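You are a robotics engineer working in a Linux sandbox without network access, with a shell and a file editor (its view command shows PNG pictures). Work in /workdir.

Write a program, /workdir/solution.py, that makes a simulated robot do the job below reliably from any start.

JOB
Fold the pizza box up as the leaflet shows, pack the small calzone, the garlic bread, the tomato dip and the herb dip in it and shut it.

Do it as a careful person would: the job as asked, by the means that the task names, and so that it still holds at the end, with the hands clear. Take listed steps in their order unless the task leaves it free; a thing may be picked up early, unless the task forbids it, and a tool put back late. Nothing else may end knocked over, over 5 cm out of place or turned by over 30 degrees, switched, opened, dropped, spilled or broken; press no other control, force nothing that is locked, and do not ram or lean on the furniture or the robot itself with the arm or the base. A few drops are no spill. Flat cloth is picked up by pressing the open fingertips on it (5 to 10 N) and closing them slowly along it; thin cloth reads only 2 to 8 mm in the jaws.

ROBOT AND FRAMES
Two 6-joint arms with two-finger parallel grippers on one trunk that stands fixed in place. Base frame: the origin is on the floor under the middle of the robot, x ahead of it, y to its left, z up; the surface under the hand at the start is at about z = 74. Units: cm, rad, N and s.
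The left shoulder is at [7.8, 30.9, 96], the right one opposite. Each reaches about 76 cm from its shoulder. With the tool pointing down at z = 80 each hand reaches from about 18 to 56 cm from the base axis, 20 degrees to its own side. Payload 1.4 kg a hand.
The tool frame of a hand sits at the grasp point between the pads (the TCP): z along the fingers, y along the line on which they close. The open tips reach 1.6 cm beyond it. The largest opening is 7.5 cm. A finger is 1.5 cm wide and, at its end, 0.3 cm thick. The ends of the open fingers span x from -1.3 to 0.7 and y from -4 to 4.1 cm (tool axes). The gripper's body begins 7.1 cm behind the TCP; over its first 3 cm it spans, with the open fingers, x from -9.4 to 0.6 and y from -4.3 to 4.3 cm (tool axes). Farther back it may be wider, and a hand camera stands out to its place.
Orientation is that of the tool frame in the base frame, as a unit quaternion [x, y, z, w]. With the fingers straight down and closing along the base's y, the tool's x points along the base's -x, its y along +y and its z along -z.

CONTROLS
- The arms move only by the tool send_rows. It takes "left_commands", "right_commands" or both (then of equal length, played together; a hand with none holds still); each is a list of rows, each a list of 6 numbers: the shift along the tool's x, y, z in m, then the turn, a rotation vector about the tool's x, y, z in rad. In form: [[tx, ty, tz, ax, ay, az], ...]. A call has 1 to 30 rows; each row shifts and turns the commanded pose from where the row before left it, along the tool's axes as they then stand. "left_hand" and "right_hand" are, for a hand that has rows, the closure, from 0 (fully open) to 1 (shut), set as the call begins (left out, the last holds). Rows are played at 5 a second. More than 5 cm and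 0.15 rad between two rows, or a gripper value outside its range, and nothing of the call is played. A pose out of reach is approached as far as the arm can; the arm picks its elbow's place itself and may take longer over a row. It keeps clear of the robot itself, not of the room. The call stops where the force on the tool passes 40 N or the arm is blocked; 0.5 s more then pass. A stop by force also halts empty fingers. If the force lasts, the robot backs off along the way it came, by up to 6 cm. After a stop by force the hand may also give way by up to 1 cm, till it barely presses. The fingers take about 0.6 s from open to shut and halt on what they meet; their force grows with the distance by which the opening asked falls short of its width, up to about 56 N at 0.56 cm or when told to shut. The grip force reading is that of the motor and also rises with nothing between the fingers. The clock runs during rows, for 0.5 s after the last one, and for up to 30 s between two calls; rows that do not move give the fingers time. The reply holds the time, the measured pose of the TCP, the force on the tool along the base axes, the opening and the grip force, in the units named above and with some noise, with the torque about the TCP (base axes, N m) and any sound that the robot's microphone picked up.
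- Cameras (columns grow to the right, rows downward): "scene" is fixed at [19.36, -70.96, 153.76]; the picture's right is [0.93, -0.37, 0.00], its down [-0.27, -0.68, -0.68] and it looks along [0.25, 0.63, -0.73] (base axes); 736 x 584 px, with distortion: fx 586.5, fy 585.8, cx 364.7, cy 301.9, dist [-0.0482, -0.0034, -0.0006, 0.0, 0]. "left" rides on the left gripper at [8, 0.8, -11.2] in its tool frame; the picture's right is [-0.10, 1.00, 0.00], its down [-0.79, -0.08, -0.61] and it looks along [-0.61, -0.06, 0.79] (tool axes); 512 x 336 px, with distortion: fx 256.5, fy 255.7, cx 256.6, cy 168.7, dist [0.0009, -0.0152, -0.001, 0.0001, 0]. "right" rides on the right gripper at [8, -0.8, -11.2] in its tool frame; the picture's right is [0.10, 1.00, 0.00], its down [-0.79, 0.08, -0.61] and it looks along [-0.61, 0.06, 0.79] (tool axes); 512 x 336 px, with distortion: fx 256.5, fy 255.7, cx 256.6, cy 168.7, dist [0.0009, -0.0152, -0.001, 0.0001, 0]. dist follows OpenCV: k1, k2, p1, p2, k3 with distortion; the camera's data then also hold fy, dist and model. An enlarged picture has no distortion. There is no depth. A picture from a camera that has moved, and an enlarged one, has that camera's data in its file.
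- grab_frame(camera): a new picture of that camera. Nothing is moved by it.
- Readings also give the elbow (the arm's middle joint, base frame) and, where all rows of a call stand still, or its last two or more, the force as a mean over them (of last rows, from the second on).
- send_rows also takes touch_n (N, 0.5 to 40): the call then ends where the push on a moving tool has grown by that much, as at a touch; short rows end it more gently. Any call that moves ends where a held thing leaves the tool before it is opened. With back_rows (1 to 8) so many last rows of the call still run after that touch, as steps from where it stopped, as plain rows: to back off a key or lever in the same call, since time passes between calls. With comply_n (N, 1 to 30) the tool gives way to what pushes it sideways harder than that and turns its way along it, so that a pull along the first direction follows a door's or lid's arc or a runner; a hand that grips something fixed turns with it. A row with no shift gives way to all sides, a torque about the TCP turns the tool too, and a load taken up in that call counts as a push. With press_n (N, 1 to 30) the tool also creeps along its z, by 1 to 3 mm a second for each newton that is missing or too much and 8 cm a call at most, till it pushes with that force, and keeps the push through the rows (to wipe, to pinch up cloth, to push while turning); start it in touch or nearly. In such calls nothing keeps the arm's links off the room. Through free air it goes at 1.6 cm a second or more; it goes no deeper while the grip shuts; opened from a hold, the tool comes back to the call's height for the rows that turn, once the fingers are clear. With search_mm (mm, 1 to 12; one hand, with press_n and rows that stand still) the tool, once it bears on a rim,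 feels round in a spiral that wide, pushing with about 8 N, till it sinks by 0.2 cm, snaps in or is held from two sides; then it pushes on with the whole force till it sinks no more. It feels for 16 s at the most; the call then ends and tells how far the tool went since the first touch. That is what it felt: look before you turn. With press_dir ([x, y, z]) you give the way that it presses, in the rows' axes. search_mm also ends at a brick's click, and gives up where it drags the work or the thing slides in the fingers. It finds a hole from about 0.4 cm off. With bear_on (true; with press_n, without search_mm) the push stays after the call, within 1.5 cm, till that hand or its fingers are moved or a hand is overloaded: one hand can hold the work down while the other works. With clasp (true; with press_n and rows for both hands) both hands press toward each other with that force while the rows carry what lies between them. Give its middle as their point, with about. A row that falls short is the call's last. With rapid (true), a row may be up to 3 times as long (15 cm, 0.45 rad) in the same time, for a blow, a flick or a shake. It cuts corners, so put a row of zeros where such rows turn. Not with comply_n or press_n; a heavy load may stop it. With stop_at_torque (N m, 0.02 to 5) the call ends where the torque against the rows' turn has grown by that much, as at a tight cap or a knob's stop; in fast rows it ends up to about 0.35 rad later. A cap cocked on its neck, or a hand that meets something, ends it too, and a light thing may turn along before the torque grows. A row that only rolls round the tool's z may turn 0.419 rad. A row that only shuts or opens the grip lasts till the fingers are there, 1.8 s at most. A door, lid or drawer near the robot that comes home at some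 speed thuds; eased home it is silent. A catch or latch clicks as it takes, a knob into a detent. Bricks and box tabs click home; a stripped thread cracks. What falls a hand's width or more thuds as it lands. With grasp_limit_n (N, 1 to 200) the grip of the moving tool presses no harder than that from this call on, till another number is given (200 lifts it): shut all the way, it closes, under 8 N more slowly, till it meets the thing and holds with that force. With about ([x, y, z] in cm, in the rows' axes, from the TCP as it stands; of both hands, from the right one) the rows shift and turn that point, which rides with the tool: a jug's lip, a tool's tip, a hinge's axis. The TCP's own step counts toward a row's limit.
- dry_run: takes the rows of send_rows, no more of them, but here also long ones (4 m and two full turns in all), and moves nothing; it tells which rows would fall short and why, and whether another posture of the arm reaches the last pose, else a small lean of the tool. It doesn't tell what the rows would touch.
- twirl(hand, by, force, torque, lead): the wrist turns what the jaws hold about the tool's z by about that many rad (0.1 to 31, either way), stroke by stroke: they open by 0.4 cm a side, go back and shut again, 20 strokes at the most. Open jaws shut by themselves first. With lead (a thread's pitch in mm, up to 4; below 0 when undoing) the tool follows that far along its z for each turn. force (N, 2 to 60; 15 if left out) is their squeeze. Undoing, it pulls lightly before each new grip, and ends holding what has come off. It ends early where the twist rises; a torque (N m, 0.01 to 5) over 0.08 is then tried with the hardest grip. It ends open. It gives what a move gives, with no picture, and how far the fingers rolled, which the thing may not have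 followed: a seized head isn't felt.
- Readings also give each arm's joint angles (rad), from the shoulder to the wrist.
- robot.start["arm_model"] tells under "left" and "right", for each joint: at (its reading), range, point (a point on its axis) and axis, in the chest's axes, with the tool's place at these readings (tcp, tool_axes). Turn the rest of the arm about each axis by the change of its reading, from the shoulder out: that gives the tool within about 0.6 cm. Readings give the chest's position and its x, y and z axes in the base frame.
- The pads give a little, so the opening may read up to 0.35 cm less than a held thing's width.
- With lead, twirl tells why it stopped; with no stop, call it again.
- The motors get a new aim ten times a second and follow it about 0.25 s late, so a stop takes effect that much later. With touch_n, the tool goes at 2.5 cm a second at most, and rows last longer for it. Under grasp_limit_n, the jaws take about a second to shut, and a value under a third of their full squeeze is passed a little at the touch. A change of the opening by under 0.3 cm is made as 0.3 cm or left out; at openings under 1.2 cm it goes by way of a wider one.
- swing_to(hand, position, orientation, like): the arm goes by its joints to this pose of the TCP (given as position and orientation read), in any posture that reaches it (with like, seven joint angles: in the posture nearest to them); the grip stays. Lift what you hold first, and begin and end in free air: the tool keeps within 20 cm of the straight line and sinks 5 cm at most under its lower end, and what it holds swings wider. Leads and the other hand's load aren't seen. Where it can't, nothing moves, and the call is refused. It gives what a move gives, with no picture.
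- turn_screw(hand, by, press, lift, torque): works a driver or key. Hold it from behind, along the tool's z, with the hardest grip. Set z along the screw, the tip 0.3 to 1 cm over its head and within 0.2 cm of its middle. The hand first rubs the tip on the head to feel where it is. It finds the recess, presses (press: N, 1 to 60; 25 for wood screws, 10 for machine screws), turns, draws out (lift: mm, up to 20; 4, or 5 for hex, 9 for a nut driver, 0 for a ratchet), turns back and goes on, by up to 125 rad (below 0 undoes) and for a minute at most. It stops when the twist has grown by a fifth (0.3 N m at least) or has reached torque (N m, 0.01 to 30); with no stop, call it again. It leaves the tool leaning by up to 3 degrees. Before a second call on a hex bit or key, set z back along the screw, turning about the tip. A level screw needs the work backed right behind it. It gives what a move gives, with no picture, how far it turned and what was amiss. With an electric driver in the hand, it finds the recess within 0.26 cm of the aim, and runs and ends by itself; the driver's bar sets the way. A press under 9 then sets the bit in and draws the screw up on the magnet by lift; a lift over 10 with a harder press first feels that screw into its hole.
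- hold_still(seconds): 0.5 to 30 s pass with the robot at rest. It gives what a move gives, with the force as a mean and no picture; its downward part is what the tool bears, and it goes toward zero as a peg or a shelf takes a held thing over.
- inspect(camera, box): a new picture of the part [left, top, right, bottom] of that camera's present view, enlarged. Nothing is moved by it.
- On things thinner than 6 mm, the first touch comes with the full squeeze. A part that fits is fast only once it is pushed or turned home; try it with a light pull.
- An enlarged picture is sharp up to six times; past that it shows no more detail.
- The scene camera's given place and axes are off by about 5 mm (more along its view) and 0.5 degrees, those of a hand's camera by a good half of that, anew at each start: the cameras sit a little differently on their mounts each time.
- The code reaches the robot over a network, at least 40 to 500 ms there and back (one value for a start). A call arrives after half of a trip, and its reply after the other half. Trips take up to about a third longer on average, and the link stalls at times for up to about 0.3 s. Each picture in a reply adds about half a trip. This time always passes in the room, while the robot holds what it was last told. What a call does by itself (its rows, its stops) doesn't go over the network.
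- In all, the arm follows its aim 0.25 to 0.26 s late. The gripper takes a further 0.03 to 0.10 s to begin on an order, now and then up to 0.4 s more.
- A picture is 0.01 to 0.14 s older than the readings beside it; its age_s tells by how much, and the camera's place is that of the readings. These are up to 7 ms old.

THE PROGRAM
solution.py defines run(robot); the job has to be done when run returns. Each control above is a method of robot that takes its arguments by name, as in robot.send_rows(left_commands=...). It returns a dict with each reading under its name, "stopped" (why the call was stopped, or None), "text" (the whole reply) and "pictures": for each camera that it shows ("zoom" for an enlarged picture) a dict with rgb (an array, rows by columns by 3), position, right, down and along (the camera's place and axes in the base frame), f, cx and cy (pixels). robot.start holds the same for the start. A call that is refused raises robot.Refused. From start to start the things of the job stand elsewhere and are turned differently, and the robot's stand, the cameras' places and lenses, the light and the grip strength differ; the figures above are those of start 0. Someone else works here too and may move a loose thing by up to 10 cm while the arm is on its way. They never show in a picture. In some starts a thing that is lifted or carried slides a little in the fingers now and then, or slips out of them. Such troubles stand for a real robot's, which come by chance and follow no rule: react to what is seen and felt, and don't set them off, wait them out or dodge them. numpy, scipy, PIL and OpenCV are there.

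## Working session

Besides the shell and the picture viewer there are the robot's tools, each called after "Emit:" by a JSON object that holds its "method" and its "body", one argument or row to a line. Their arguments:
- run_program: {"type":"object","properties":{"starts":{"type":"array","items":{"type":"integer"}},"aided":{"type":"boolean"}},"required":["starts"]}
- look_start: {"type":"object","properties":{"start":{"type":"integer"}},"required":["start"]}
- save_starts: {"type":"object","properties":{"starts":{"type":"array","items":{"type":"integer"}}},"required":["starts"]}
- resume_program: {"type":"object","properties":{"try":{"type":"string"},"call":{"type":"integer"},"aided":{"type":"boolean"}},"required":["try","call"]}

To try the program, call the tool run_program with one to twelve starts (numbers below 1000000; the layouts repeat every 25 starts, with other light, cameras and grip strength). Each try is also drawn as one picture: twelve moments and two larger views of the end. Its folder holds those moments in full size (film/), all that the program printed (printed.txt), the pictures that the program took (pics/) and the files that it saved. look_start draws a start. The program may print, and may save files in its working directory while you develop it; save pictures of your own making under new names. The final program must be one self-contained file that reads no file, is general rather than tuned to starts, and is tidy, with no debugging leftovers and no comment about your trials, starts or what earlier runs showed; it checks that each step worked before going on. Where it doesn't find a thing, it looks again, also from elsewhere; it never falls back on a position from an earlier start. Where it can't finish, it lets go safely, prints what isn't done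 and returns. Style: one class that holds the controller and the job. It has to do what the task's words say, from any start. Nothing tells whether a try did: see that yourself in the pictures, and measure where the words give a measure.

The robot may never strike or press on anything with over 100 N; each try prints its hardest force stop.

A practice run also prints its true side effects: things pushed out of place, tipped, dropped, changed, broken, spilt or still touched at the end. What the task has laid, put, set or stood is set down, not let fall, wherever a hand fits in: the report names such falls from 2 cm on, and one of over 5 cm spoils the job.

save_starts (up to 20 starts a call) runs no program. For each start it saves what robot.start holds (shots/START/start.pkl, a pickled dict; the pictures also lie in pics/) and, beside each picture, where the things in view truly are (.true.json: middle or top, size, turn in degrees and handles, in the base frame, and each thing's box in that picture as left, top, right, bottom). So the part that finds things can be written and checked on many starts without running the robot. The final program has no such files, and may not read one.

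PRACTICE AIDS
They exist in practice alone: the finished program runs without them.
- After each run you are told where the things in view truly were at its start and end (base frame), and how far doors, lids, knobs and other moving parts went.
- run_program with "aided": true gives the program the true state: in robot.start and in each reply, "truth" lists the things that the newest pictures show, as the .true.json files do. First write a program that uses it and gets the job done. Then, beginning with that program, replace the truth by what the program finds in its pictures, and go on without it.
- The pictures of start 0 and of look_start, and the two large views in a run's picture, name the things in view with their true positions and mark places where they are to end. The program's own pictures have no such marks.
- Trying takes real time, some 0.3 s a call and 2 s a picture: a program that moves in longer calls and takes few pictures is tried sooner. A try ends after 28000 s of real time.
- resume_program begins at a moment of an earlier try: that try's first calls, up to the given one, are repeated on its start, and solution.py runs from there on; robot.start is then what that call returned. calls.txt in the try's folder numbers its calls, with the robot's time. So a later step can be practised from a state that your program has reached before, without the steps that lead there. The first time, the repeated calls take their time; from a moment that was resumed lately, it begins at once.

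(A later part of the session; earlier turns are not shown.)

View /workdir/tmp/m.jpg

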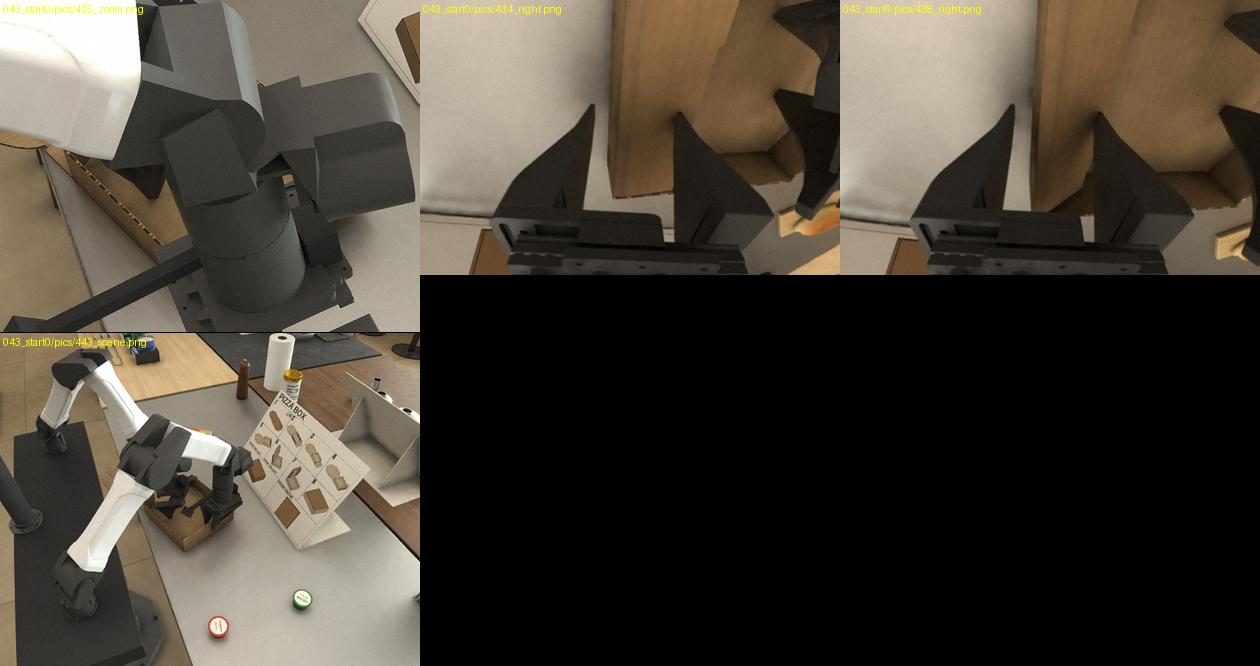

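```bash
cd /workdir && wc -l src/*.py dev/*.py && cat src/a_geom.py
```

```text
   315 src/a_geom.py
   287 src/c_motion.py
   254 src/e_steps.py
   225 dev/base.py
    75 dev/base0.py
     6 dev/begin.py
     8 dev/build.py
    24 dev/cal0.py
    16 dev/cal1.py
     2 dev/cal_0.py
    30 dev/cam.py
    84 dev/dev.py
    25 dev/e1.py
    30 dev/e2.py
    75 dev/fit0.py
     7 dev/keys.py
    12 dev/lay.py
    24 dev/map1.py
    19 dev/map2.py
    15 dev/mont.py
     4 dev/off.py
   228 dev/old_steps.py
    16 dev/probe.py
     5 dev/t.py
    24 dev/x1.py
    29 dev/x2.py
    36 dev/x3.py
    25 dev/x4.py
    28 dev/x5.py
    54 dev/x6.py
    16 dev/x7.py
  1998 total
"""Folds the pizza box, packs it and shuts it. Lengths in cm, angles in degrees, joints in rad."""
import itertools
from types import SimpleNamespace

import cv2
import numpy as np
from scipy.sparse.csgraph import dijkstra
from scipy.spatial.distance import cdist
from scipy.spatial.transform import Rotation

HANDS = ('left', 'right')
OTHER = {'left': 'right', 'right': 'left'}
TABLE = 74.0
EX, EY, UP = np.eye(3)


# ---------------------------------------------------------------- poses (4 x 4 matrices)

def vec(*values):
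    return np.array(values, float)


def unit(v):
    return v / np.linalg.norm(v, axis=-1, keepdims=True)


def cos(degrees):
    return np.cos(np.radians(degrees))


def sin(degrees):
    return np.sin(np.radians(degrees))


def shift(*offset):
    pose = np.eye(4)
    pose[:3, 3] = np.ravel(offset)
    return pose


def spin(rotvec, about=(0, 0, 0)):
    """The turn by one or many rotation vectors (rad) about a point."""
    pose = np.tile(np.eye(4), np.shape(rotvec)[:-1] + (1, 1))
    pose[..., :3, :3] = Rotation.from_rotvec(rotvec).as_matrix()
    pose[..., :3, 3] = about - pose[..., :3, :3] @ about
    return pose


def turn(axis, degrees, about=(0, 0, 0)):
    return spin(np.radians(degrees) * axis, about)


def rotvec_of(pose):
    return Rotation.from_matrix(pose[..., :3, :3]).as_rotvec()


def apply(pose, points):
    return np.asarray(points) @ pose[:3, :3].T + pose[:3, 3]


def on_table(x, y, yaw=0.0):
    return shift(x, y, TABLE) @ turn(UP, yaw)


def yaw_of(pose):
    return np.degrees(np.arctan2(pose[1, 0], pose[0, 0]))


def difference(a, b):
    """Shift and rotation vector, in the base axes, that lead from pose a to pose b."""
    return np.concatenate([b[..., :3, 3] - a[..., :3, 3], rotvec_of(b @ np.linalg.inv(a))], -1)


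def nudge(pose, step):
    return shift(step[:3]) @ spin(step[3:], pose[:3, 3]) @ pose


# ---------------------------------------------------------------- the arms

JOINTS = [0, 1, 3, 4, 5, 6]  # the third of the seven readings is no joint
STIFFNESS = vec(80, 80, 80, 10, 10, 10) * 100  # N cm per rad
FRICTION = vec(6.5, 30, 19, 20.5, 17, 13) / 1000  # how far a moving joint trails its aim
DRAG = vec(0, 0, 0, .4, .4, .4)  # by how many rows a joint lags behind the first three
TIP = 1.6  # the fingertips lie this far beyond the TCP
OPEN = 7.5
# The hand as balls in the tool frame: x, z, radius for a finger; x, y, z, radius for the rest.
FINGER_BALLS = vec(
    (0, 1.3, .3), (0, .5, .35), (-1.2, .5, .35), (0, -.5, .4), (-1.2, -.5, .4), (-2.4, -.5, .4),
    (-.1, -1.8, .65), (-1.8, -1.8, .65), (-3.5, -1.8, .65),
    (-.3, -3.2, .95), (-2.2, -3.2, .95), (-4, -3.2, .95), (-5.7, -3.5, .95),
    (-.5, -5, 1.4), (-2.5, -5, 1.4), (-4.5, -5, 1.4), (-6.7, -4.7, 1.4), (-8.8, -4.8, 1.4))
PALM_BALLS = vec(
    *[(x, y, -7.5, 1.7) for x in (-8, -5.6, -3.2, -.8) for y in (-3, 0, 3)],
    *[(-4.4, 0, z, 3.1) for z in (-10.5, -13.5, -16.5)], (-8.3, 0, -10.5, 2),
    (1, 0, -11.7, 1), (3.3, 0, -11.7, 1), (5.6, 0, -11.7, 1), (8.6, 0, -11.7, 2.4))


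def arm_from(model, chest):
    """The geometry of an arm from its entry in arm_model."""
    arm = SimpleNamespace(at=np.array(model['at'])[JOINTS], tool=shift(model['tcp'] + chest))
    arm.low, arm.high = np.array(model['range'])[JOINTS].T
    point = arm.point = np.array(model['point'])[JOINTS] + chest
    axis = arm.axis = unit(np.array(model['axis'])[JOINTS])
    arm.tool[:3, :3] = Rotation.from_matrix(np.transpose(model['tool_axes'])).as_matrix()
    wrist = point[4] + axis[4] * ((point[5] - point[4]) @ axis[4])
    arm.wrist = apply(np.linalg.inv(arm.tool), wrist)
    arm.flaws = np.tile(np.eye(4), (6, 1, 1))
    arm.sag = np.zeros(4)
    fore = apply(spin(axis[2] * .24), unit(point[3] - point[2]))
    out = unit(point[4] - wrist)
    rods = [(1, point[1], point[2], 4.3, 7),
            (1, point[2] - 1.5 * axis[2], point[2] + 1.5 * axis[2], 5, 2),
            (2, point[3] - 21 * fore, point[3] - 18 * fore, 5, 2),
            (2, point[3] - 15 * fore, point[3], 3.8, 6),
            (2, point[3] - 1.5 * axis[2], point[3] + 1.5 * axis[2], 3.9, 2),
            (3, wrist + 4.5 * out, wrist + 7.5 * out, 3.8, 2),
            (3, (point[3] + point[4]) / 2, point[4], 3.8, 1)]
    arm.ball_link = [link for link, _, _, _, count in rods for _ in range(count)]
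    arm.balls = vec(*[(*p, r) for _, a, b, r, count in rods for p in np.linspace(a, b, count)])
    return arm


def links(arm, q, flawed=False):
    """For each row of joint angles, how the six links have moved from the model's posture."""
    q = np.atleast_2d(q)
    pose, poses = np.eye(4), []
    for i in range(6):
        if flawed:
            pose = pose @ arm.flaws[i]
        pose = pose @ spin(np.outer(q[:, i] - arm.at[i], arm.axis[i]), arm.point[i])
        poses.append(pose)
    return np.stack(poses, 1)


def joint_lines(arm, q):
    """Points and axes of the joints, and the pose of the tool."""
    moved = links(arm, q)
    points = np.einsum('nkij,kj->nki', moved[..., :3, :3], arm.point) + moved[..., :3, 3]
    return points, np.einsum('nkij,kj->nki', moved[..., :3, :3], arm.axis), moved[:, 5] @ arm.tool


def jacobian(arm, q, at=(0, 0, 0)):
    points, axes, tool = joint_lines(arm, q)
    place = tool[:, :3, :3] @ at + tool[:, :3, 3]
    return np.concatenate([np.cross(axes, place[:, None] - points), axes], -1).swapaxes(1, 2)


def weight_torques(arm, q):
    """The torque of the arm's own weight on joints 2 to 5 (N m)."""
    points, axes, tool = joint_lines(arm, q)
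    hand = (2 * points[:, 5:] + tool[:, None, :3, 3]) / 3
    middles = np.concatenate([(points[:, 1:5] + points[:, 2:6]) / 2, hand], 1)
    masses = np.triu(np.ones((4, 5))) * vec(1.3, 1, .45, .4, .7)
    levers = masses @ middles - masses.sum(1)[:, None] * points[:, 1:5]
    return .098 * np.sum(np.cross(levers, -UP) * axes[:, 1:5], -1)


def read_pose(arm, q):
    """The tool's pose as the robot reckons it."""
    return links(arm, q)[:, 5] @ arm.tool


def true_pose(arm, q):
    """The tool's pose with the flaws that the cameras have shown."""
    q = np.array(q, ndmin=2)
    q[:, 1:5] += weight_torques(arm, q) * arm.sag
    return links(arm, q, flawed=True)[:, 5] @ arm.tool


def solve(arm, poses):
    """Joint angles of the flawless arm for tool poses, and the reach that is left over."""
    poses = np.concatenate([[arm.tool], np.reshape(poses, (-1, 4, 4))])
    x, y, z = poses[:, :3, 0], poses[:, :3, 1], poses[:, :3, 2]
    wrist = poses[:, :3, :3] @ arm.wrist + poses[:, :3, 3] - arm.point[0]
    outward = unit(wrist * (1, 1, 0))
    across = np.cross(UP, outward)
    fifth = unit(np.cross(z, across))

    def flat(v, ahead=outward):
        return np.sum(v * ahead, -1) + 1j * v[..., 2]

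    shoulder, elbow, fourth = flat(arm.point[1:4] - arm.point[0], outward[0])
    pitch = flat(fifth) / flat(fifth)[0]
    span = flat(wrist) + (fourth - flat(wrist)[0]) * pitch - shoulder
    upper, fore, length = abs(elbow - shoulder), abs(fourth - elbow), abs(span)
    rise = np.angle(span) + np.arccos(
        np.clip((upper ** 2 + length ** 2 - fore ** 2) / (2 * upper * length), -1, 1))
    slope = np.angle(span - upper * np.exp(1j * rise))
    q = np.stack([
        np.arctan2(outward[:, 1], outward[:, 0]) * arm.axis[0, 2],
        -rise, rise - slope, slope - np.angle(pitch),
        np.arcsin(np.sum(z * across, 1)) * np.sign(arm.axis[4] @ fifth[0]),
        np.arctan2(np.sum(fifth * y, 1), -np.sum(fifth * x, 1)) * np.sign(arm.axis[5] @ z[0])], 1)
    return q[1:] - q[0] + arm.at, (upper + fore - length)[1:]


def solve_true(arm, poses):
    """Joint readings at which the real arm has its tool at these poses."""
    poses = np.reshape(poses, (-1, 4, 4))
    q = solve(arm, poses)[0]
    weight = vec(1, 1, 1, 15, 15, 15)[:, None]
    for _ in range(6):
        miss = difference(true_pose(arm, q), poses)[..., None] * weight
        slope = (jacobian(arm, q) * weight).swapaxes(1, 2)
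        step = np.linalg.solve(slope @ slope.swapaxes(1, 2) + .5 * np.eye(6), slope @ miss)
        q = np.clip(q + step[..., 0].clip(-.2, .2), arm.low + .01, arm.high - .01)
    return q


def balls(arm, q, width):
    """The arm as balls: their middles for each posture, their radii and the room each likes."""
    x, z, radius = FINGER_BALLS.T
    fingers = [np.c_[x, side * (width / 2 + .8 * radius), z, radius] for side in (1, -1)]
    hand = np.vstack([PALM_BALLS] + fingers)
    middles = np.vstack([arm.balls[:, :3], apply(arm.tool, hand[:, :3])])
    moved = links(arm, q)[:, arm.ball_link + [5] * len(hand)]
    room = np.r_[np.full(len(arm.balls), 3.0), np.clip(.25 * (TIP - hand[:, 2]), .5, 3)]
    return SimpleNamespace(
        middle=np.einsum('nkij,kj->nki', moved[..., :3, :3], middles) + moved[..., :3, 3],
        radius=np.r_[arm.balls[:, 3], hand[:, 3]], room=room,
        at_tip=np.r_[np.zeros(len(arm.balls), bool), hand[:, 2] > 0])


def block(pose, low, high):
    """An obstacle: a cuboid between two corners, given in the frame of a pose."""
    return np.linalg.inv(pose @ shift(np.add(low, high) / 2)), np.subtract(high, low) / 2


def block_distance(solid, points):
    beyond = np.abs(apply(solid[0], points)) - solid[1]
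    return np.sqrt(np.square(np.maximum(beyond, 0)).sum(-1))


def finger_pose(point, tilt=0.0, lean=0.0, roll=0.0, width=0.0):
    """A tool pointing down with the tip of its -y finger at a point, closing along y.

    tilt swings the fingertips toward +y, lean toward -x, and roll turns the hand round them.
    """
    axes = np.eye(4)
    axes[:3, :3] = Rotation.from_euler('XYZ', (tilt, lean + 180, -roll), degrees=True).as_matrix()
    return shift(point + width / 2 * vec(0, cos(tilt), sin(tilt)) - TIP * axes[:3, 2]) @ axes


# ---------------------------------------------------------------- the box

CARD = .27


def box_panels():
    """The flat blank: origin in the middle of the base, y toward the lid, z up."""
    panels = {}

    def add(name, parent, pivot, outward, corners):
        corners = np.c_[corners, np.full(len(corners), CARD / 2)]
        pivot, outward = vec(*pivot, CARD / 2), vec(*outward, 0)
        hinge = shift(pivot)
        hinge[:3, :2] = np.transpose([np.cross(UP, outward), -outward])
        panels[name] = SimpleNamespace(parent=parent, hinge=hinge, corners=corners,
                                       length=((corners - pivot) @ outward).max())

    def both(*half):
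        return list(half) + [(-x, y) for x, y in reversed(half)]

    add('base', None, (0, 0), (0, -1), both((9.65, -10.18), (9.65, 10.17)))
    add('front', 'base', (0, -10.18), (0, -1), both((9.8, -15.05), (9.8, -10.18)))
    add('top', 'front', (0, -15.05), (0, -1), both((9.36, -15.75), (9.4, -15.05)))
    add('inner', 'top', (0, -15.75), (0, -1), both(
        (3.55, -20.4), (3.75, -20.7), (6.85, -20.7), (7.08, -20.4), (9.05, -20.4), (9.36, -15.75)))
    add('back', 'base', (0, 10.17), (0, 1), both((9.68, 10.17), (9.68, 15.04)))
    add('lid', 'back', (0, 15.04), (0, 1), both((9.27, 15.04), (9.27, 34.36)))
    add('flap', 'lid', (0, 34.36), (0, 1), both((8.72, 34.36), (7.55, 38.57)))
    for name, s in (('left', -1), ('right', 1)):
        side, flip = name + ' side', vec(s, 1)
        add(side, 'base', (9.65 * s, 0), (s, 0),
            flip * [(9.65, -9.82), (14.52, -9.82), (14.52, 9.82), (9.65, 9.82)])
        add(name + ' front ear', side, (12.17 * s, -9.82), (0, -1), flip * [
            (9.98, -15.77), (13.25, -15.77), (14.35, -13.75), (14.35, -9.82), (9.98, -9.82)])
        add(name + ' back ear', side, (12.17 * s, 9.82), (0, 1), flip * [
            (9.98, 9.82), (14.35, 9.82), (14.35, 13.5), (13.28, 15.53), (9.98, 15.53)])
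        add(name + ' wing', 'lid', (9.2 * s, 26.3), (s, 0), flip * [
            (9.2, 15.75), (10.1, 16.05), (10.95, 16.7), (11.7, 17.6), (12.4, 18.7), (13.3, 20.35),
            (13.3, 32.25), (9.2, 33.75)])
    return panels


PANELS = box_panels()


def panel_poses(box, folds):
    """For each panel, the pose that takes the flat blank's coordinates to where it stands."""
    poses = {None: box}
    for name, panel in PANELS.items():
        crease = turn(panel.hinge[:3, 0], -folds.get(name, 0), panel.hinge[:3, 3])
        poses[name] = poses[panel.parent] @ crease
    return poses


def polar(along, angle, radius):
    """A point of a panel folded by an angle, in the frame of its hinge (y points inward)."""
    return vec(along, -radius * cos(angle), radius * sin(angle))


FRONT = ('front', 'top', 'inner')
LIFT = (0, 14, 27, 40, 62)
GAP = 5.0
NIP = 3.5
EAR_ARC = (40, 65, 90, 115, 136, 90)
# Rolling the inner wall in: y and z of the inner fingertip, tilt, opening, and force in y and z.
ROLL = ((-10, 10, 25, 5.5, 0, 0), (-9.3, 4.3, 25, 5.5, 0, 0), (-5.9, 5.7, 25, 5.5, 0, 0),
        (-3, 7.8, 22, 5.5, 1.5, .5), (0, 8.5, 20, 5.5, 2, 0), (2, 8.3, 20, 5.5, 2.5, -.5),
        (3.3, 7.1, 20, 5.5, 2, -2), (3.7, 5.2, 20, 5.5, 1.5, -3),
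        (3.7, 4.2, 14, 4.2, 2, -3), (3.2, 3.1, 7, 3.4, 2, -3), (2.3, 2.2, 0, 2.4, 2, -2),
        (1.2, 1.8, 0, 1.3, 2, 0))
```

```bash
cd /workdir && cat src/c_motion.py
```

```text
# ---------------------------------------------------------------- the controller and the job

ROBOT_BODY = [block(np.eye(4), (-10, -46, 83), (18.2, 46, 89.5)),
              block(np.eye(4), (-8, -8, 0), (8, 8, 84)),
              block(np.eye(4), (-8, -4, 88), (3, 4, 160))]
TABLE_TOP = block(np.eye(4), (-200, -200, 0), (200, 200, TABLE))
TOO_TIGHT = .75  # 0 is ample room or play, 1 is a touch or a joint at its end


def option(poses, width=0.0, cost=0.0, **notes):
    """One way for a hand to do a step."""
    return SimpleNamespace(poses=np.array(poses), width=width, cost=cost, **notes)


def tightness_cost(tightness):
    return 6 * np.maximum(tightness, 0) ** 2 + 30 * (tightness > TOO_TIGHT)


def crowding(a, b):
    """How tight it gets between two arms, over all their postures."""
    gaps = cdist(a.middle.reshape(-1, 3), b.middle.reshape(-1, 3))
    gaps = gaps.reshape(len(a.middle), -1, len(b.middle), len(b.radius)).min((0, 2))
    return 1 - (gaps - a.radius[:, None] - b.radius).min() / 4


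class Job:
    def __init__(self, robot):
        self.robot = robot
        self.reading = robot.start
        self.arms = {}
        chest = np.array(robot.start['chest position'])
        for hand in HANDS:
            arm = self.arms[hand] = arm_from(robot.start['arm_model'][hand], chest)
            arm.goal = self.joints(hand)
            arm.command = read_pose(arm, arm.goal)[0]
            arm.lead, arm.trim, arm.force, arm.width = np.zeros(6), np.zeros(6), np.zeros(3), OPEN
        self.box = None
        self.folds = {}
        self.things = {}
        self.table_edge = None
        self.front_hand, self.rear_hand = None, None
        self.random = np.random.default_rng(0)

    # ------------------------------------------------------------ moving

    def joints(self, hand):
        return np.array(self.reading[hand + '_joint angles'])[JOINTS]

    def pose(self, hand):
        return true_pose(self.arms[hand], self.joints(hand))[0]

    def goal(self, hand):
        return true_pose(self.arms[hand], self.arms[hand].goal)[0]

    def call(self, control, **arguments):
        reply = getattr(self.robot, control)(**arguments)
        if 'left_position' in reply:
            self.reading = reply
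        return reply

    def send(self, aims, **settings):
        """Sends the arms through these joint aims, with the fingers at their set widths."""
        poses = {hand: np.concatenate([[arm.command], read_pose(
            arm, np.clip(aims[hand], arm.low + .003, arm.high - .003))])
            for hand, arm in self.arms.items() if hand in aims}
        steps = {hand: np.linalg.inv(p[:-1]) @ p[1:] for hand, p in poses.items()}
        parts = np.max([np.maximum(np.linalg.norm(s[:, :3, 3], axis=1) / 4.9,
                                   np.linalg.norm(rotvec_of(s), axis=1) / .148)
                        for s in steps.values()], 0).astype(int) + 1
        rows = {hand: [np.r_[apply(spin(-w * k / n), step[:3, 3]) / 100, w] / n
                       for step, w, n in zip(s, rotvec_of(s), parts) for k in range(n)]
                for hand, s in steps.items()}
        for first in range(0, parts.sum(), 30):
            batch = {hand + '_commands': np.array(r[first:first + 30]).tolist()
                     for hand, r in rows.items()}
            if 'fall short' in self.call('dry_run', **batch)['text']:
                self.break_off(aims, 'a move is out of reach')
            grips = {hand + '_hand': 1 - self.arms[hand].width / OPEN for hand in aims}
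            reply = self.call('send_rows', **batch, **grips, **settings)
            for hand in aims:
                arm = self.arms[hand]
                for row in rows[hand][first:first + 30]:
                    arm.command = arm.command @ shift(100 * row[:3]) @ spin(row[3:])
                if reply['stopped'] or hand + ' hand out of reach' in reply['text']:
                    arm.command = read_pose(arm, self.joints(hand))[0]
            if reply['stopped']:
                self.break_off(aims, 'a move was stopped')

    def break_off(self, hands, why):
        """After a move that was not played out, goes on from where the arms are."""
        for hand in hands:
            arm = self.arms[hand]
            arm.goal, arm.lead, arm.force = self.joints(hand), np.zeros(6), np.zeros(3)
        raise RuntimeError(why)

    def aims(self, hand, goals, forces):
        """Joint aims that lead the goals by the joints' friction and by the force to be given."""
        arm = self.arms[hand]
        if abs(goals[-1] - arm.goal).max() > .01:
            goals, forces = [*goals, goals[-1], goals[-1]], [*forces, forces[-1], forces[-1]]
        aims = []
        for goal in goals:
            step, arm.goal = goal - arm.goal, goal
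            arm.lead = np.clip(arm.lead + step * FRICTION / .002, -FRICTION, FRICTION)
            arm.trim = arm.trim * np.exp(-abs(step) / .05) * (arm.trim * arm.lead > 0)
            aims.append(goal + arm.lead + arm.trim + DRAG * step)
        arm.force = forces[-1]
        levers = jacobian(arm, goals, TIP * UP)[:, :3]
        return aims + np.einsum('nij,ni->nj', levers, forces) / STIFFNESS

    def follow(self, hand, poses, force=None, width=None, pace=1.5, **settings):
        """Moves on straight lines through poses, pushing with one force or with one at each."""
        arm = self.arms[hand]
        poses = np.concatenate([[self.goal(hand)], np.reshape(poses, (-1, 4, 4))])
        forces = np.tile(arm.force, (len(poses), 1))
        if force is not None:
            forces[1:] = force
        if width is not None:
            arm.width = width
        way, pushes = [], []
        for k, step in enumerate(difference(poses[:-1], poses[1:])):
            change = forces[k + 1] - forces[k]
            size = max(np.linalg.norm(step * (1, 1, 1, 14, 14, 14)) / pace, abs(change).max() / 6)
            for share in np.linspace(0, 1, int(size) + 2)[1:]:
                way.append(nudge(poses[k], step * share))
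                pushes.append(forces[k] + change * share)
        self.send({hand: self.aims(hand, solve_true(arm, way), pushes)}, **settings)

    def together(self, ways):
        """Moves both hands in step, each through its own row of poses."""
        self.send({hand: self.aims(hand, solve_true(self.arms[hand], poses), np.zeros((len(poses), 3)))
                   for hand, poses in ways.items()})

    def push(self, hand, force):
        self.follow(hand, self.goal(hand), force)

    def grip(self, hand, width, rows=2, **settings):
        """Sets the opening and returns what it comes to."""
        arm = self.arms[hand]
        arm.width = width
        self.send({hand: self.aims(hand, [arm.goal] * rows, [arm.force] * rows)}, **settings)
        return self.reading[hand + '_grip_width']

    def release(self, hand, width=OPEN):
        """Lets the arm go slack where it is, so that it does not jump, and opens the hand."""
        arm = self.arms[hand]
        arm.goal, arm.lead, arm.force = self.joints(hand), np.zeros(6), np.zeros(3)
        self.grip(hand, arm.width, rows=1)
        self.grip(hand, width)

    def settle(self, hand, within=.15):
        """Works the joints that friction holds off their goals closer to them."""
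        arm = self.arms[hand]
        levers = jacobian(arm, arm.goal)[0, :3]
        for _ in range(4):
            miss = arm.goal - self.joints(hand)
            if np.linalg.norm(levers @ miss) < within:
                break
            matters = abs(miss) * np.linalg.norm(levers, axis=0).clip(10) > within / 2
            led = np.sign(miss) * arm.lead > .8 * FRICTION
            arm.trim = arm.trim + matters * led * .9 * miss.clip(-.025, .025)
            arm.lead = np.where(matters & ~led, .85 * np.sign(miss) * FRICTION, arm.lead)
            self.grip(hand, arm.width, rows=1)

    # ------------------------------------------------------------ planning

    def solids(self, without=(), box=None, **folds):
        """All that the arms have to keep clear of."""
        named = dict(self.things)
        if self.box is not None:
            poses = panel_poses(self.box if box is None else box, {**self.folds, **folds})
            for name, panel in PANELS.items():
                named[name] = block(poses[name], panel.corners.min(0) - CARD / 2 * UP,
                                    panel.corners.max(0) + CARD / 2 * UP)
        return [TABLE_TOP] + [solid for name, solid in named.items() if name not in without]

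    def tightness(self, hand, q, width, solids, tips=False):
        """For each posture, how tight it is at the joints' ends and among the solids."""
        arm = self.arms[hand]
        body = balls(arm, q, width)
        gap = np.min([block_distance(solid, body.middle) for solid in solids], 0)
        for solid in ROBOT_BODY:
            gap[:, 5:] = np.minimum(gap[:, 5:], block_distance(solid, body.middle[:, 5:]))
        tight = (1 - (gap - body.radius) / body.room)[:, ~body.at_tip | tips].max(1)
        return np.maximum(tight, 1 - np.minimum(q - arm.low, arm.high - q).min(1) / .4), body

    def rate(self, hand, options, solids, frame=np.eye(4)):
        """The options, given in a frame, that the hand can carry out: the cheapest first."""
        arm = self.arms[hand]
        poses = frame @ np.array([way.poses for way in options])
        q, spare = solve(arm, poses)
        q, spare = q.reshape(len(options), -1, 6), spare.reshape(len(options), -1).min(1)
        fits = np.flatnonzero((spare > 1) & ((q > arm.low + .1) & (q < arm.high - .1)).all((1, 2)))
        if not len(fits):
            return []
        tight, body = self.tightness(hand, q[fits].reshape(-1, 6), options[0].width, solids)
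        tight = np.maximum(tight.reshape(len(fits), -1).max(1), 1 - spare[fits] / 4)
        rated = []
        for k, t, middle in zip(fits, tight, np.split(body.middle, len(fits))):
            if t <= TOO_TIGHT:
                way = SimpleNamespace(**vars(options[k]), hand=hand)
                way.poses, way.cost = poses[k], way.cost + tightness_cost(t)
                way.body = SimpleNamespace(middle=middle, radius=body.radius)
                rated.append(way)
        return sorted(rated, key=lambda way: way.cost)

    @staticmethod
    def best_beside(ways, body):
        """The best of the rated ways, and its cost, with the other arm where body says."""
        cost, best = np.inf, None
        for way in ways:
            if way.cost >= cost:
                break
            total = way.cost + tightness_cost(crowding(way.body, body))
            if total < cost:
                cost, best = total, way
        return cost, best

    def best_pair(self, holds, works):
        """The cost and the two ways that go best together."""
        best = np.inf, None, None
        for work in works[::len(works) // 3 + 1] if holds else []:
            for _ in range(2):
                hold = self.best_beside(holds, work.body)[1]
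                cost, work = self.best_beside(works, hold.body)
            if cost + hold.cost < best[0]:
                best = cost + hold.cost, hold, work
            if best[0] < holds[0].cost + works[0].cost + .5:
                break
        return best

    def body(self, hand):
        arm = self.arms[hand]
        return balls(arm, solve(arm, self.pose(hand))[0], arm.width)

    def travel(self, hand, pose, width=None, without=()):
        """Takes the hand to a pose on a way that keeps clear of everything."""
        arm = self.arms[hand]
        widest = max(arm.width, width or 0)
        solids, other = self.solids(without), self.body(OTHER[hand])

        def tightness(q):
            tight, body = self.tightness(hand, q, widest, solids, tips=True)
            gaps = np.linalg.norm(body.middle[:, :, None] - other.middle[0], axis=-1)
            return np.maximum(tight, 1 - (gaps - body.radius[:, None] - other.radius).min((1, 2)) / 4)

        def line(a, b, step):
            return np.linspace(a, b, int(abs(b - a).max() / step) + 2)[1:]

        ends = np.array([self.goal(hand), pose])
        lifted = [shift(0, 0, z) @ ends for z in (0, 4, 9, 15)]
        nodes = solve(arm, np.concatenate(lifted + [[self.rest_pose(hand)]]))[0]
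        nodes[2:] = nodes[2:].clip(arm.low + .25, arm.high - .25)
        at_ends = tightness(nodes[:2])
        for spread, allowed in ((.2, .4), (.35, .55), (.5, TOO_TIGHT)):
            seeds = nodes[self.random.integers(0, 9, (2, 60))]
            share = self.random.random((60, 1))
            extra = seeds[0] * share + seeds[1] * (1 - share) + self.random.normal(0, spread, (60, 6))
            nodes = np.vstack([nodes, extra[tightness(extra) < allowed]])
            weighted = nodes * (2, 2, 1.5, 1, 1, .5)
            lengths = cdist(weighted, weighted) + .05
            for _ in range(150):
                distance, before = dijkstra(lengths, indices=1, return_predecessors=True)
                if np.isinf(distance[0]):
                    break
                k, goals = 0, []
                while k != 1:
                    q = line(nodes[k], nodes[before[k]], .04)
                    near_end = (at_ends + .05 - cdist(q, nodes[:2])).max(1)
                    if np.any(tightness(q) > np.maximum(allowed, near_end)):
                        lengths[k, before[k]] = lengths[before[k], k] = np.inf
                        break
                    goals.extend(line(nodes[k], nodes[before[k]], .11))
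                    k = before[k]
                else:
                    arm.width = arm.width if width is None else width
                    goals = solve_true(arm, read_pose(arm, goals))
                    return self.send({hand: self.aims(hand, goals, np.zeros((len(goals), 3)))})
        raise RuntimeError('the %s hand finds no way' % hand)

    def rest_pose(self, hand):
        return finger_pose(vec(30, 1.2 * self.arms[hand].point[0, 1], TABLE + 19), lean=-10)

    def rest(self, hand):
        if np.linalg.norm(difference(self.goal(hand), self.rest_pose(hand))) > 1:
            self.travel(hand, self.rest_pose(hand))
```

```bash
cd /workdir && cat src/e_steps.py
```

```text
    # ------------------------------------------------------------ ways of holding and folding

    def hinge(self, name):
        """The frame of a panel's crease, in the frame of the box."""
        return panel_poses(np.eye(4), self.folds)[PANELS[name].parent] @ PANELS[name].hinge

    @staticmethod
    def press_options(points):
        """Both open fingertips set down on the card."""
        return [option([shift(x, y, z + .55 * abs(sin(lean))) @ turn(UP, yaw) @ finger_pose(0, lean=lean)
                        for z in (3, CARD)], OPEN, lean ** 2 / 1500)
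                for (x, y), yaw, lean in itertools.product(points, range(0, 360, 30), range(-36, 37, 12))]

    def raise_options(self):
        """One finger takes the front end of the blank up by its edge, and the hand closes on it."""
        hinge, length = self.hinge('front'), 10.22
        options = []
        for along, lean, last, roll in itertools.product((-1.5, 1.5), range(-20, 21, 10), (0, 10), (0, 180)):
            low = .55 * abs(sin(lean)) * UP
            outside = vec(along, -length - .6, 0) + low
            way = [outside + 5 * UP, outside] + [polar(along, a, length) + low for a in LIFT]
            poses = [finger_pose(p, 15, lean, roll, GAP) for p in way]
            poses += [finger_pose(polar(along, 75, 7), 12, lean, roll, GAP),
                      finger_pose(polar(along, 90 - last, 3), last, lean, roll, GAP - 2),
                      finger_pose(polar(along, 90 - last, 3), last, lean, roll)]
            options.append(option(hinge @ poses, GAP, lean ** 2 / 300 + (10 - last) / 10))
        return options

    def crease_options(self, name, places, lift=0, end=143):
        """A panel is taken by its faces and turned about its crease, with the blank tipped by lift."""
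        hinge, length, angle = self.hinge(name), PANELS[name].length, self.folds.get(name, 0)
        edge = apply(np.linalg.inv(hinge) @ self.tipped(name, lift) @ hinge, polar(0, angle, length))
        options = []
        for along, tilt, lean, roll in itertools.product(
                places, range(0, 41, 10), range(-45, 46, 15), (0, 180)):
            askew = 90 - tilt - angle - lift
            if -10 < askew < 50 and (tilt or not lift):
                aside = 2.6 * sin(askew) / cos(askew)
                around = finger_pose(edge + along * EX, tilt, lean, roll, aside)
                around = shift(0, 3 * sin(tilt), -3 * cos(tilt)) @ around
                held = finger_pose(polar(along, 90 - tilt, length - 2.6), tilt, lean, roll)
                turned = [turn(EX, 90 - tilt - a) @ held for a in np.linspace(90 - tilt, end, 4)]
                free = turn(EX, 90 - tilt - max(.6 * end, 90 - tilt)) @ held
                options.append(option(hinge @ [around @ shift(0, 0, -4.5 / cos(lean)), around, *turned, free, free @ shift(0, 0, -4.5 / cos(lean))],
                                      4.0, (askew / 35) ** 2 + (lean / 40) ** 2, tilt=tilt, lean=lean, along=along, lift=lift))
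        return options

    def overbend_options(self, name, places):
        """A panel that stands half up is taken by its faces and turned to its crease's end."""
        hinge, angle = self.hinge(name), self.folds[name]
        edge = polar(0, angle, PANELS[name].length)
        options = []
        for along, lean, roll in itertools.product(places, range(-40, 41, 10), (0, 180)):
            around = finger_pose(vec(along, .7 * edge[1], 1.2), 0, lean, roll)
            held = finger_pose(vec(along, 0, 2), 0, lean, roll)
            turned = [turn(EX, 90 - a) @ held for a in (90, 118, 146, 118, 90)]
            way = [shift(0, 0, 5) @ around, around, *turned, shift(0, 0, 5) @ held]
            options.append(option(hinge @ way, 1.0, (lean / 40) ** 2 + along ** 2 / 200, lean=lean, along=along))
        return options

    def overbend(self, name, work):
        hand = work.hand
        self.travel(hand, work.poses[0], OPEN)
        self.follow(hand, work.poses[1])
        self.settle(hand, .3)
        self.note('around', hand)
        self.grip(hand, 0, rows=3)
        self.note('shut', hand)
        self.follow(hand, work.poses[2:5], -3 * UP)
        self.note('over', hand)
        self.follow(hand, work.poses[5:7], 0)
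        self.grip(hand, 4)
        self.follow(hand, work.poses[7])
        self.note('free', hand)

    def tipped(self, name, angle):
        """The move, in the frame of the box, that lifts a side or wing over the opposite edge."""
        way = np.sign(PANELS[name].hinge[0, 3])
        low = polar(0, self.folds.get('left side' if way > 0 else 'right side', 0) - angle, 4.87)
        return shift(0, 0, max(0, -low[2])) @ turn(EY, -way * angle, (-9.65 * way, 0, 0))

    def flatten_options(self):
        """Shut fingers lay the front down again and keep it there."""
        hinge = self.hinge('front')
        way = ((80, 12), (68, 8.3), (45, 8.3), (22, 8.3), (1, 8.3))
        return [option([hinge @ finger_pose(polar(along, a, r), tilt * (1 - a / 80), lean, roll) for a, r in way],
                       cost=(tilt ** 2 + lean ** 2) / 2000)
                for along, tilt, lean, roll in itertools.product(
                    (-7, 0, 7), (0, 18, 36), (-32, -16, 0, 16, 32), (0, 180, -30, 30, 150, 210))]

    def ear_options(self, name):
        """One finger keeps the wall beside an ear down, the other sweeps the ear into the box."""
        x, y, _ = self.hinge(name)[:3, 3]
        frame, away = shift(x, y, 0) @ turn(UP, 90 * np.sign(x)), np.sign(x * y)
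        options = []
        for tilt, lean, roll in itertools.product((0, -8, -16), range(-40, 41, 10), (0, 180)):
            overhang = max(0, 47 * (away * cos(roll) < 0) - away * lean)
            if overhang < 20:
                lead, low = .55 + 4 * sin(overhang), CARD + .55 * abs(sin(lean)) + (y > 0)
                way = [((3.3, -2.3, z), OPEN) for z in (6, 0)] + [((3.3, 1.7, 0), NIP)]
                way += [((3.3 * cos(a), 3.3 * sin(a), .8), OPEN) for a in EAR_ARC]
                way += [((1.2, 3.3, 6), OPEN)]
                poses = [finger_pose(vec(away * (x + lead), y, z + low - width * sin(tilt)),
                                     tilt, lean, roll, width) for (x, y, z), width in way]
                options.append(option(frame @ poses, OPEN, (tilt ** 2 + overhang ** 2 / 2) / 200 + lean ** 2 / 2000, tilt=tilt, lean=lean, roll=roll))
        return options

    def roll_options(self):
        """One finger rolls the inner wall over the ears while the other backs the front wall."""
        hinge = self.hinge('front')
        options = []
        for along, lean, roll in itertools.product((-2, 0, 2), range(-30, 31, 10), (0, 180)):
            options.append(option([hinge @ finger_pose(vec(along, y, z), tilt, lean, roll, -width)
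                                   for y, z, tilt, width, _, _ in ROLL], ROLL[0][3], lean ** 2 / 500))
        return options

    def choose(self, what, holds, works):
        cost, hold, work = self.best_pair(holds, works)
        if cost > 25:
            raise RuntimeError('the arms cannot get at ' + what)
        return hold, work

    def press(self, way, newtons=22):
        self.travel(way.hand, way.poses[0], way.width)
        self.follow(way.hand, way.poses[1], pace=.7)
        self.push(way.hand, -newtons * UP)

    def lift_off(self, way):
        self.push(way.hand, 0)
        self.follow(way.hand, shift(0, 0, 3) @ self.goal(way.hand))

    # ------------------------------------------------------------ the steps

    def raise_front(self):
        hand = self.front_hand
        points = itertools.product((-3, 0, 3), (0, 4))
        hold, work = self.choose(
            'the front wall',
            self.rate(self.rear_hand, self.press_options(points), self.solids(), self.box),
            self.rate(hand, self.raise_options(), self.solids(FRONT), self.box))
        self.rest(hand)
        self.press(hold)
        inward = self.box[:3, 1]
        over, planted, at_edge = work.poses[:3]
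        for attempt in range(4):
            self.travel(hand, over, work.width)
            self.follow(hand, shift(0, 0, .9) @ planted)
            self.settle(hand)
            for loosening in (True, False):
                self.follow(hand, planted, -3 * UP, pace=.3)
                self.follow(hand, at_edge, 5 * inward - 3 * UP, pace=.15)
                if loosening:
                    self.call('grab_frame', camera=hand)
                    self.follow(hand, [shift(0, 0, z) @ at_edge for z in (1.6, .6)], 5 * inward, pace=.5)
                    self.follow(hand, shift(0, 0, .6) @ planted, 0, pace=.3)
            self.follow(hand, work.poses[3:6], 5 * inward, pace=.8)
            self.note('lifted', hand)
            self.follow(hand, work.poses[6:-1], 2 * inward)
            self.note('upright', hand)
            if self.grip(hand, 0, rows=3) > .1:
                break
            self.push(hand, 0)
            self.folds['front'] = 20
        else:
            raise RuntimeError('the front wall does not come up')
        self.folds['front'] = np.degrees(np.arccos(work.poses[-1, :3, 2] @ inward))
        self.follow(hand, work.poses[-1], 0)
        self.lift_off(hold)
        self.note('pinched', hand)
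        self.rest(hold.hand)

    def carry(self, hand, target):
        """Slides the box, which the hand holds by a wall, to another place."""
        grasp = np.linalg.inv(self.box) @ self.pose(hand)
        self.follow(hand, target @ grasp, 0, pace=1)
        self.settle(hand, .3)
        self.box = target

    def let_go(self, hand, rise):
        self.release(hand)
        self.follow(hand, self.goal(hand) @ shift(0, 0, -rise))

    def crease(self, name, work):
        hand, other = work.hand, OTHER[work.hand]
        if work.lift:
            grasp = np.linalg.inv(self.box) @ self.goal(other)
            tips = self.box @ np.array([self.tipped(name, a) for a in np.linspace(0, work.lift, 12)])
            self.together({other: tips @ grasp})
            self.settle(other, .3)
            self.note('tipped', other, name)
            box, self.box = self.box, tips[-1]
        self.travel(hand, work.poses[0], OPEN)
        if work.lift:
            self.box = box
        self.follow(hand, work.poses[1])
        self.settle(hand, .3)
        self.call('grab_frame', camera=hand)
        self.note('around', hand, name)
        self.grip(hand, 0, rows=3)
        self.note('shut', hand, name)
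        if work.lift:
            step = difference(tips[-1] @ np.linalg.inv(self.box) @ work.poses[2], work.poses[1])
            way = [nudge(tip @ np.linalg.inv(self.box) @ work.poses[2], step * share ** 4)
                   for tip, share in zip(tips, np.linspace(0, 1, len(tips)))]
            self.together({other: tips[::-1] @ grasp, hand: way[::-1]})
        else:
            self.follow(hand, work.poses[2])
        self.note('down', hand, name)
        self.follow(hand, work.poses[3:6], 0 if work.lift else -4 * UP)
        self.note('over', hand, name)
        self.follow(hand, [work.poses[4], work.poses[3], work.poses[6]], 0)
        self.release(hand)
        self.follow(hand, work.poses[7])
        self.note('free', hand, name)

    def fold_ear(self, name, hand):
        wall = FRONT if 'front' in name else ('back',)
        works = self.rate(hand, self.ear_options(name), self.solids((name, *wall)), self.box)
        cost, work = self.best_beside(works, self.body(OTHER[hand]))
        self.P(name, len(works), cost, work.tilt, work.lean, work.roll)
        self.travel(hand, work.poses[0], OPEN)
        self.follow(hand, shift(1.5 * UP) @ work.poses[1])
        self.settle(hand, .3)
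        if 'front' in name:
            self.follow(hand, work.poses[1], -8 * UP, pace=.7)
            self.follow(hand, work.poses[2], width=NIP, pace=3)
            self.note('nipped', hand)
        self.follow(hand, work.poses[3:-2], 0, OPEN, pace=1.2)
        self.settle(hand, .4)
        self.call('hold_still', seconds=2)
        self.note('ear', hand)
        self.follow(hand, work.poses[-2:])
        self.folds[name] = 75

    def roll_front(self):
        hand = self.front_hand
        points = itertools.product((-4, 0, 4), (1, 5))
        hold, work = self.choose(
            'the inner wall',
            self.rate(self.rear_hand, self.press_options(points), self.solids(), self.box),
            self.rate(hand, self.roll_options(), self.solids(FRONT + ('left front ear', 'right front ear')), self.box))
        self.press(hold)
        self.travel(hand, work.poses[0], work.width)
        forces = [self.box[:3, :3] @ (0, y, z) for *_, y, z in ROLL]
        for width, rows in itertools.groupby(range(1, len(ROLL)), lambda k: ROLL[k][3]):
            rows = list(rows)
            self.follow(hand, work.poses[rows], [forces[k] for k in rows], width, pace=1)
            self.note('roll', hand)
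            self.call('grab_frame', camera=hand)
        self.grip(hand, 0, 6, grasp_limit_n=25)
        self.note('squeezed', hand)
        self.lift_off(hold)
```

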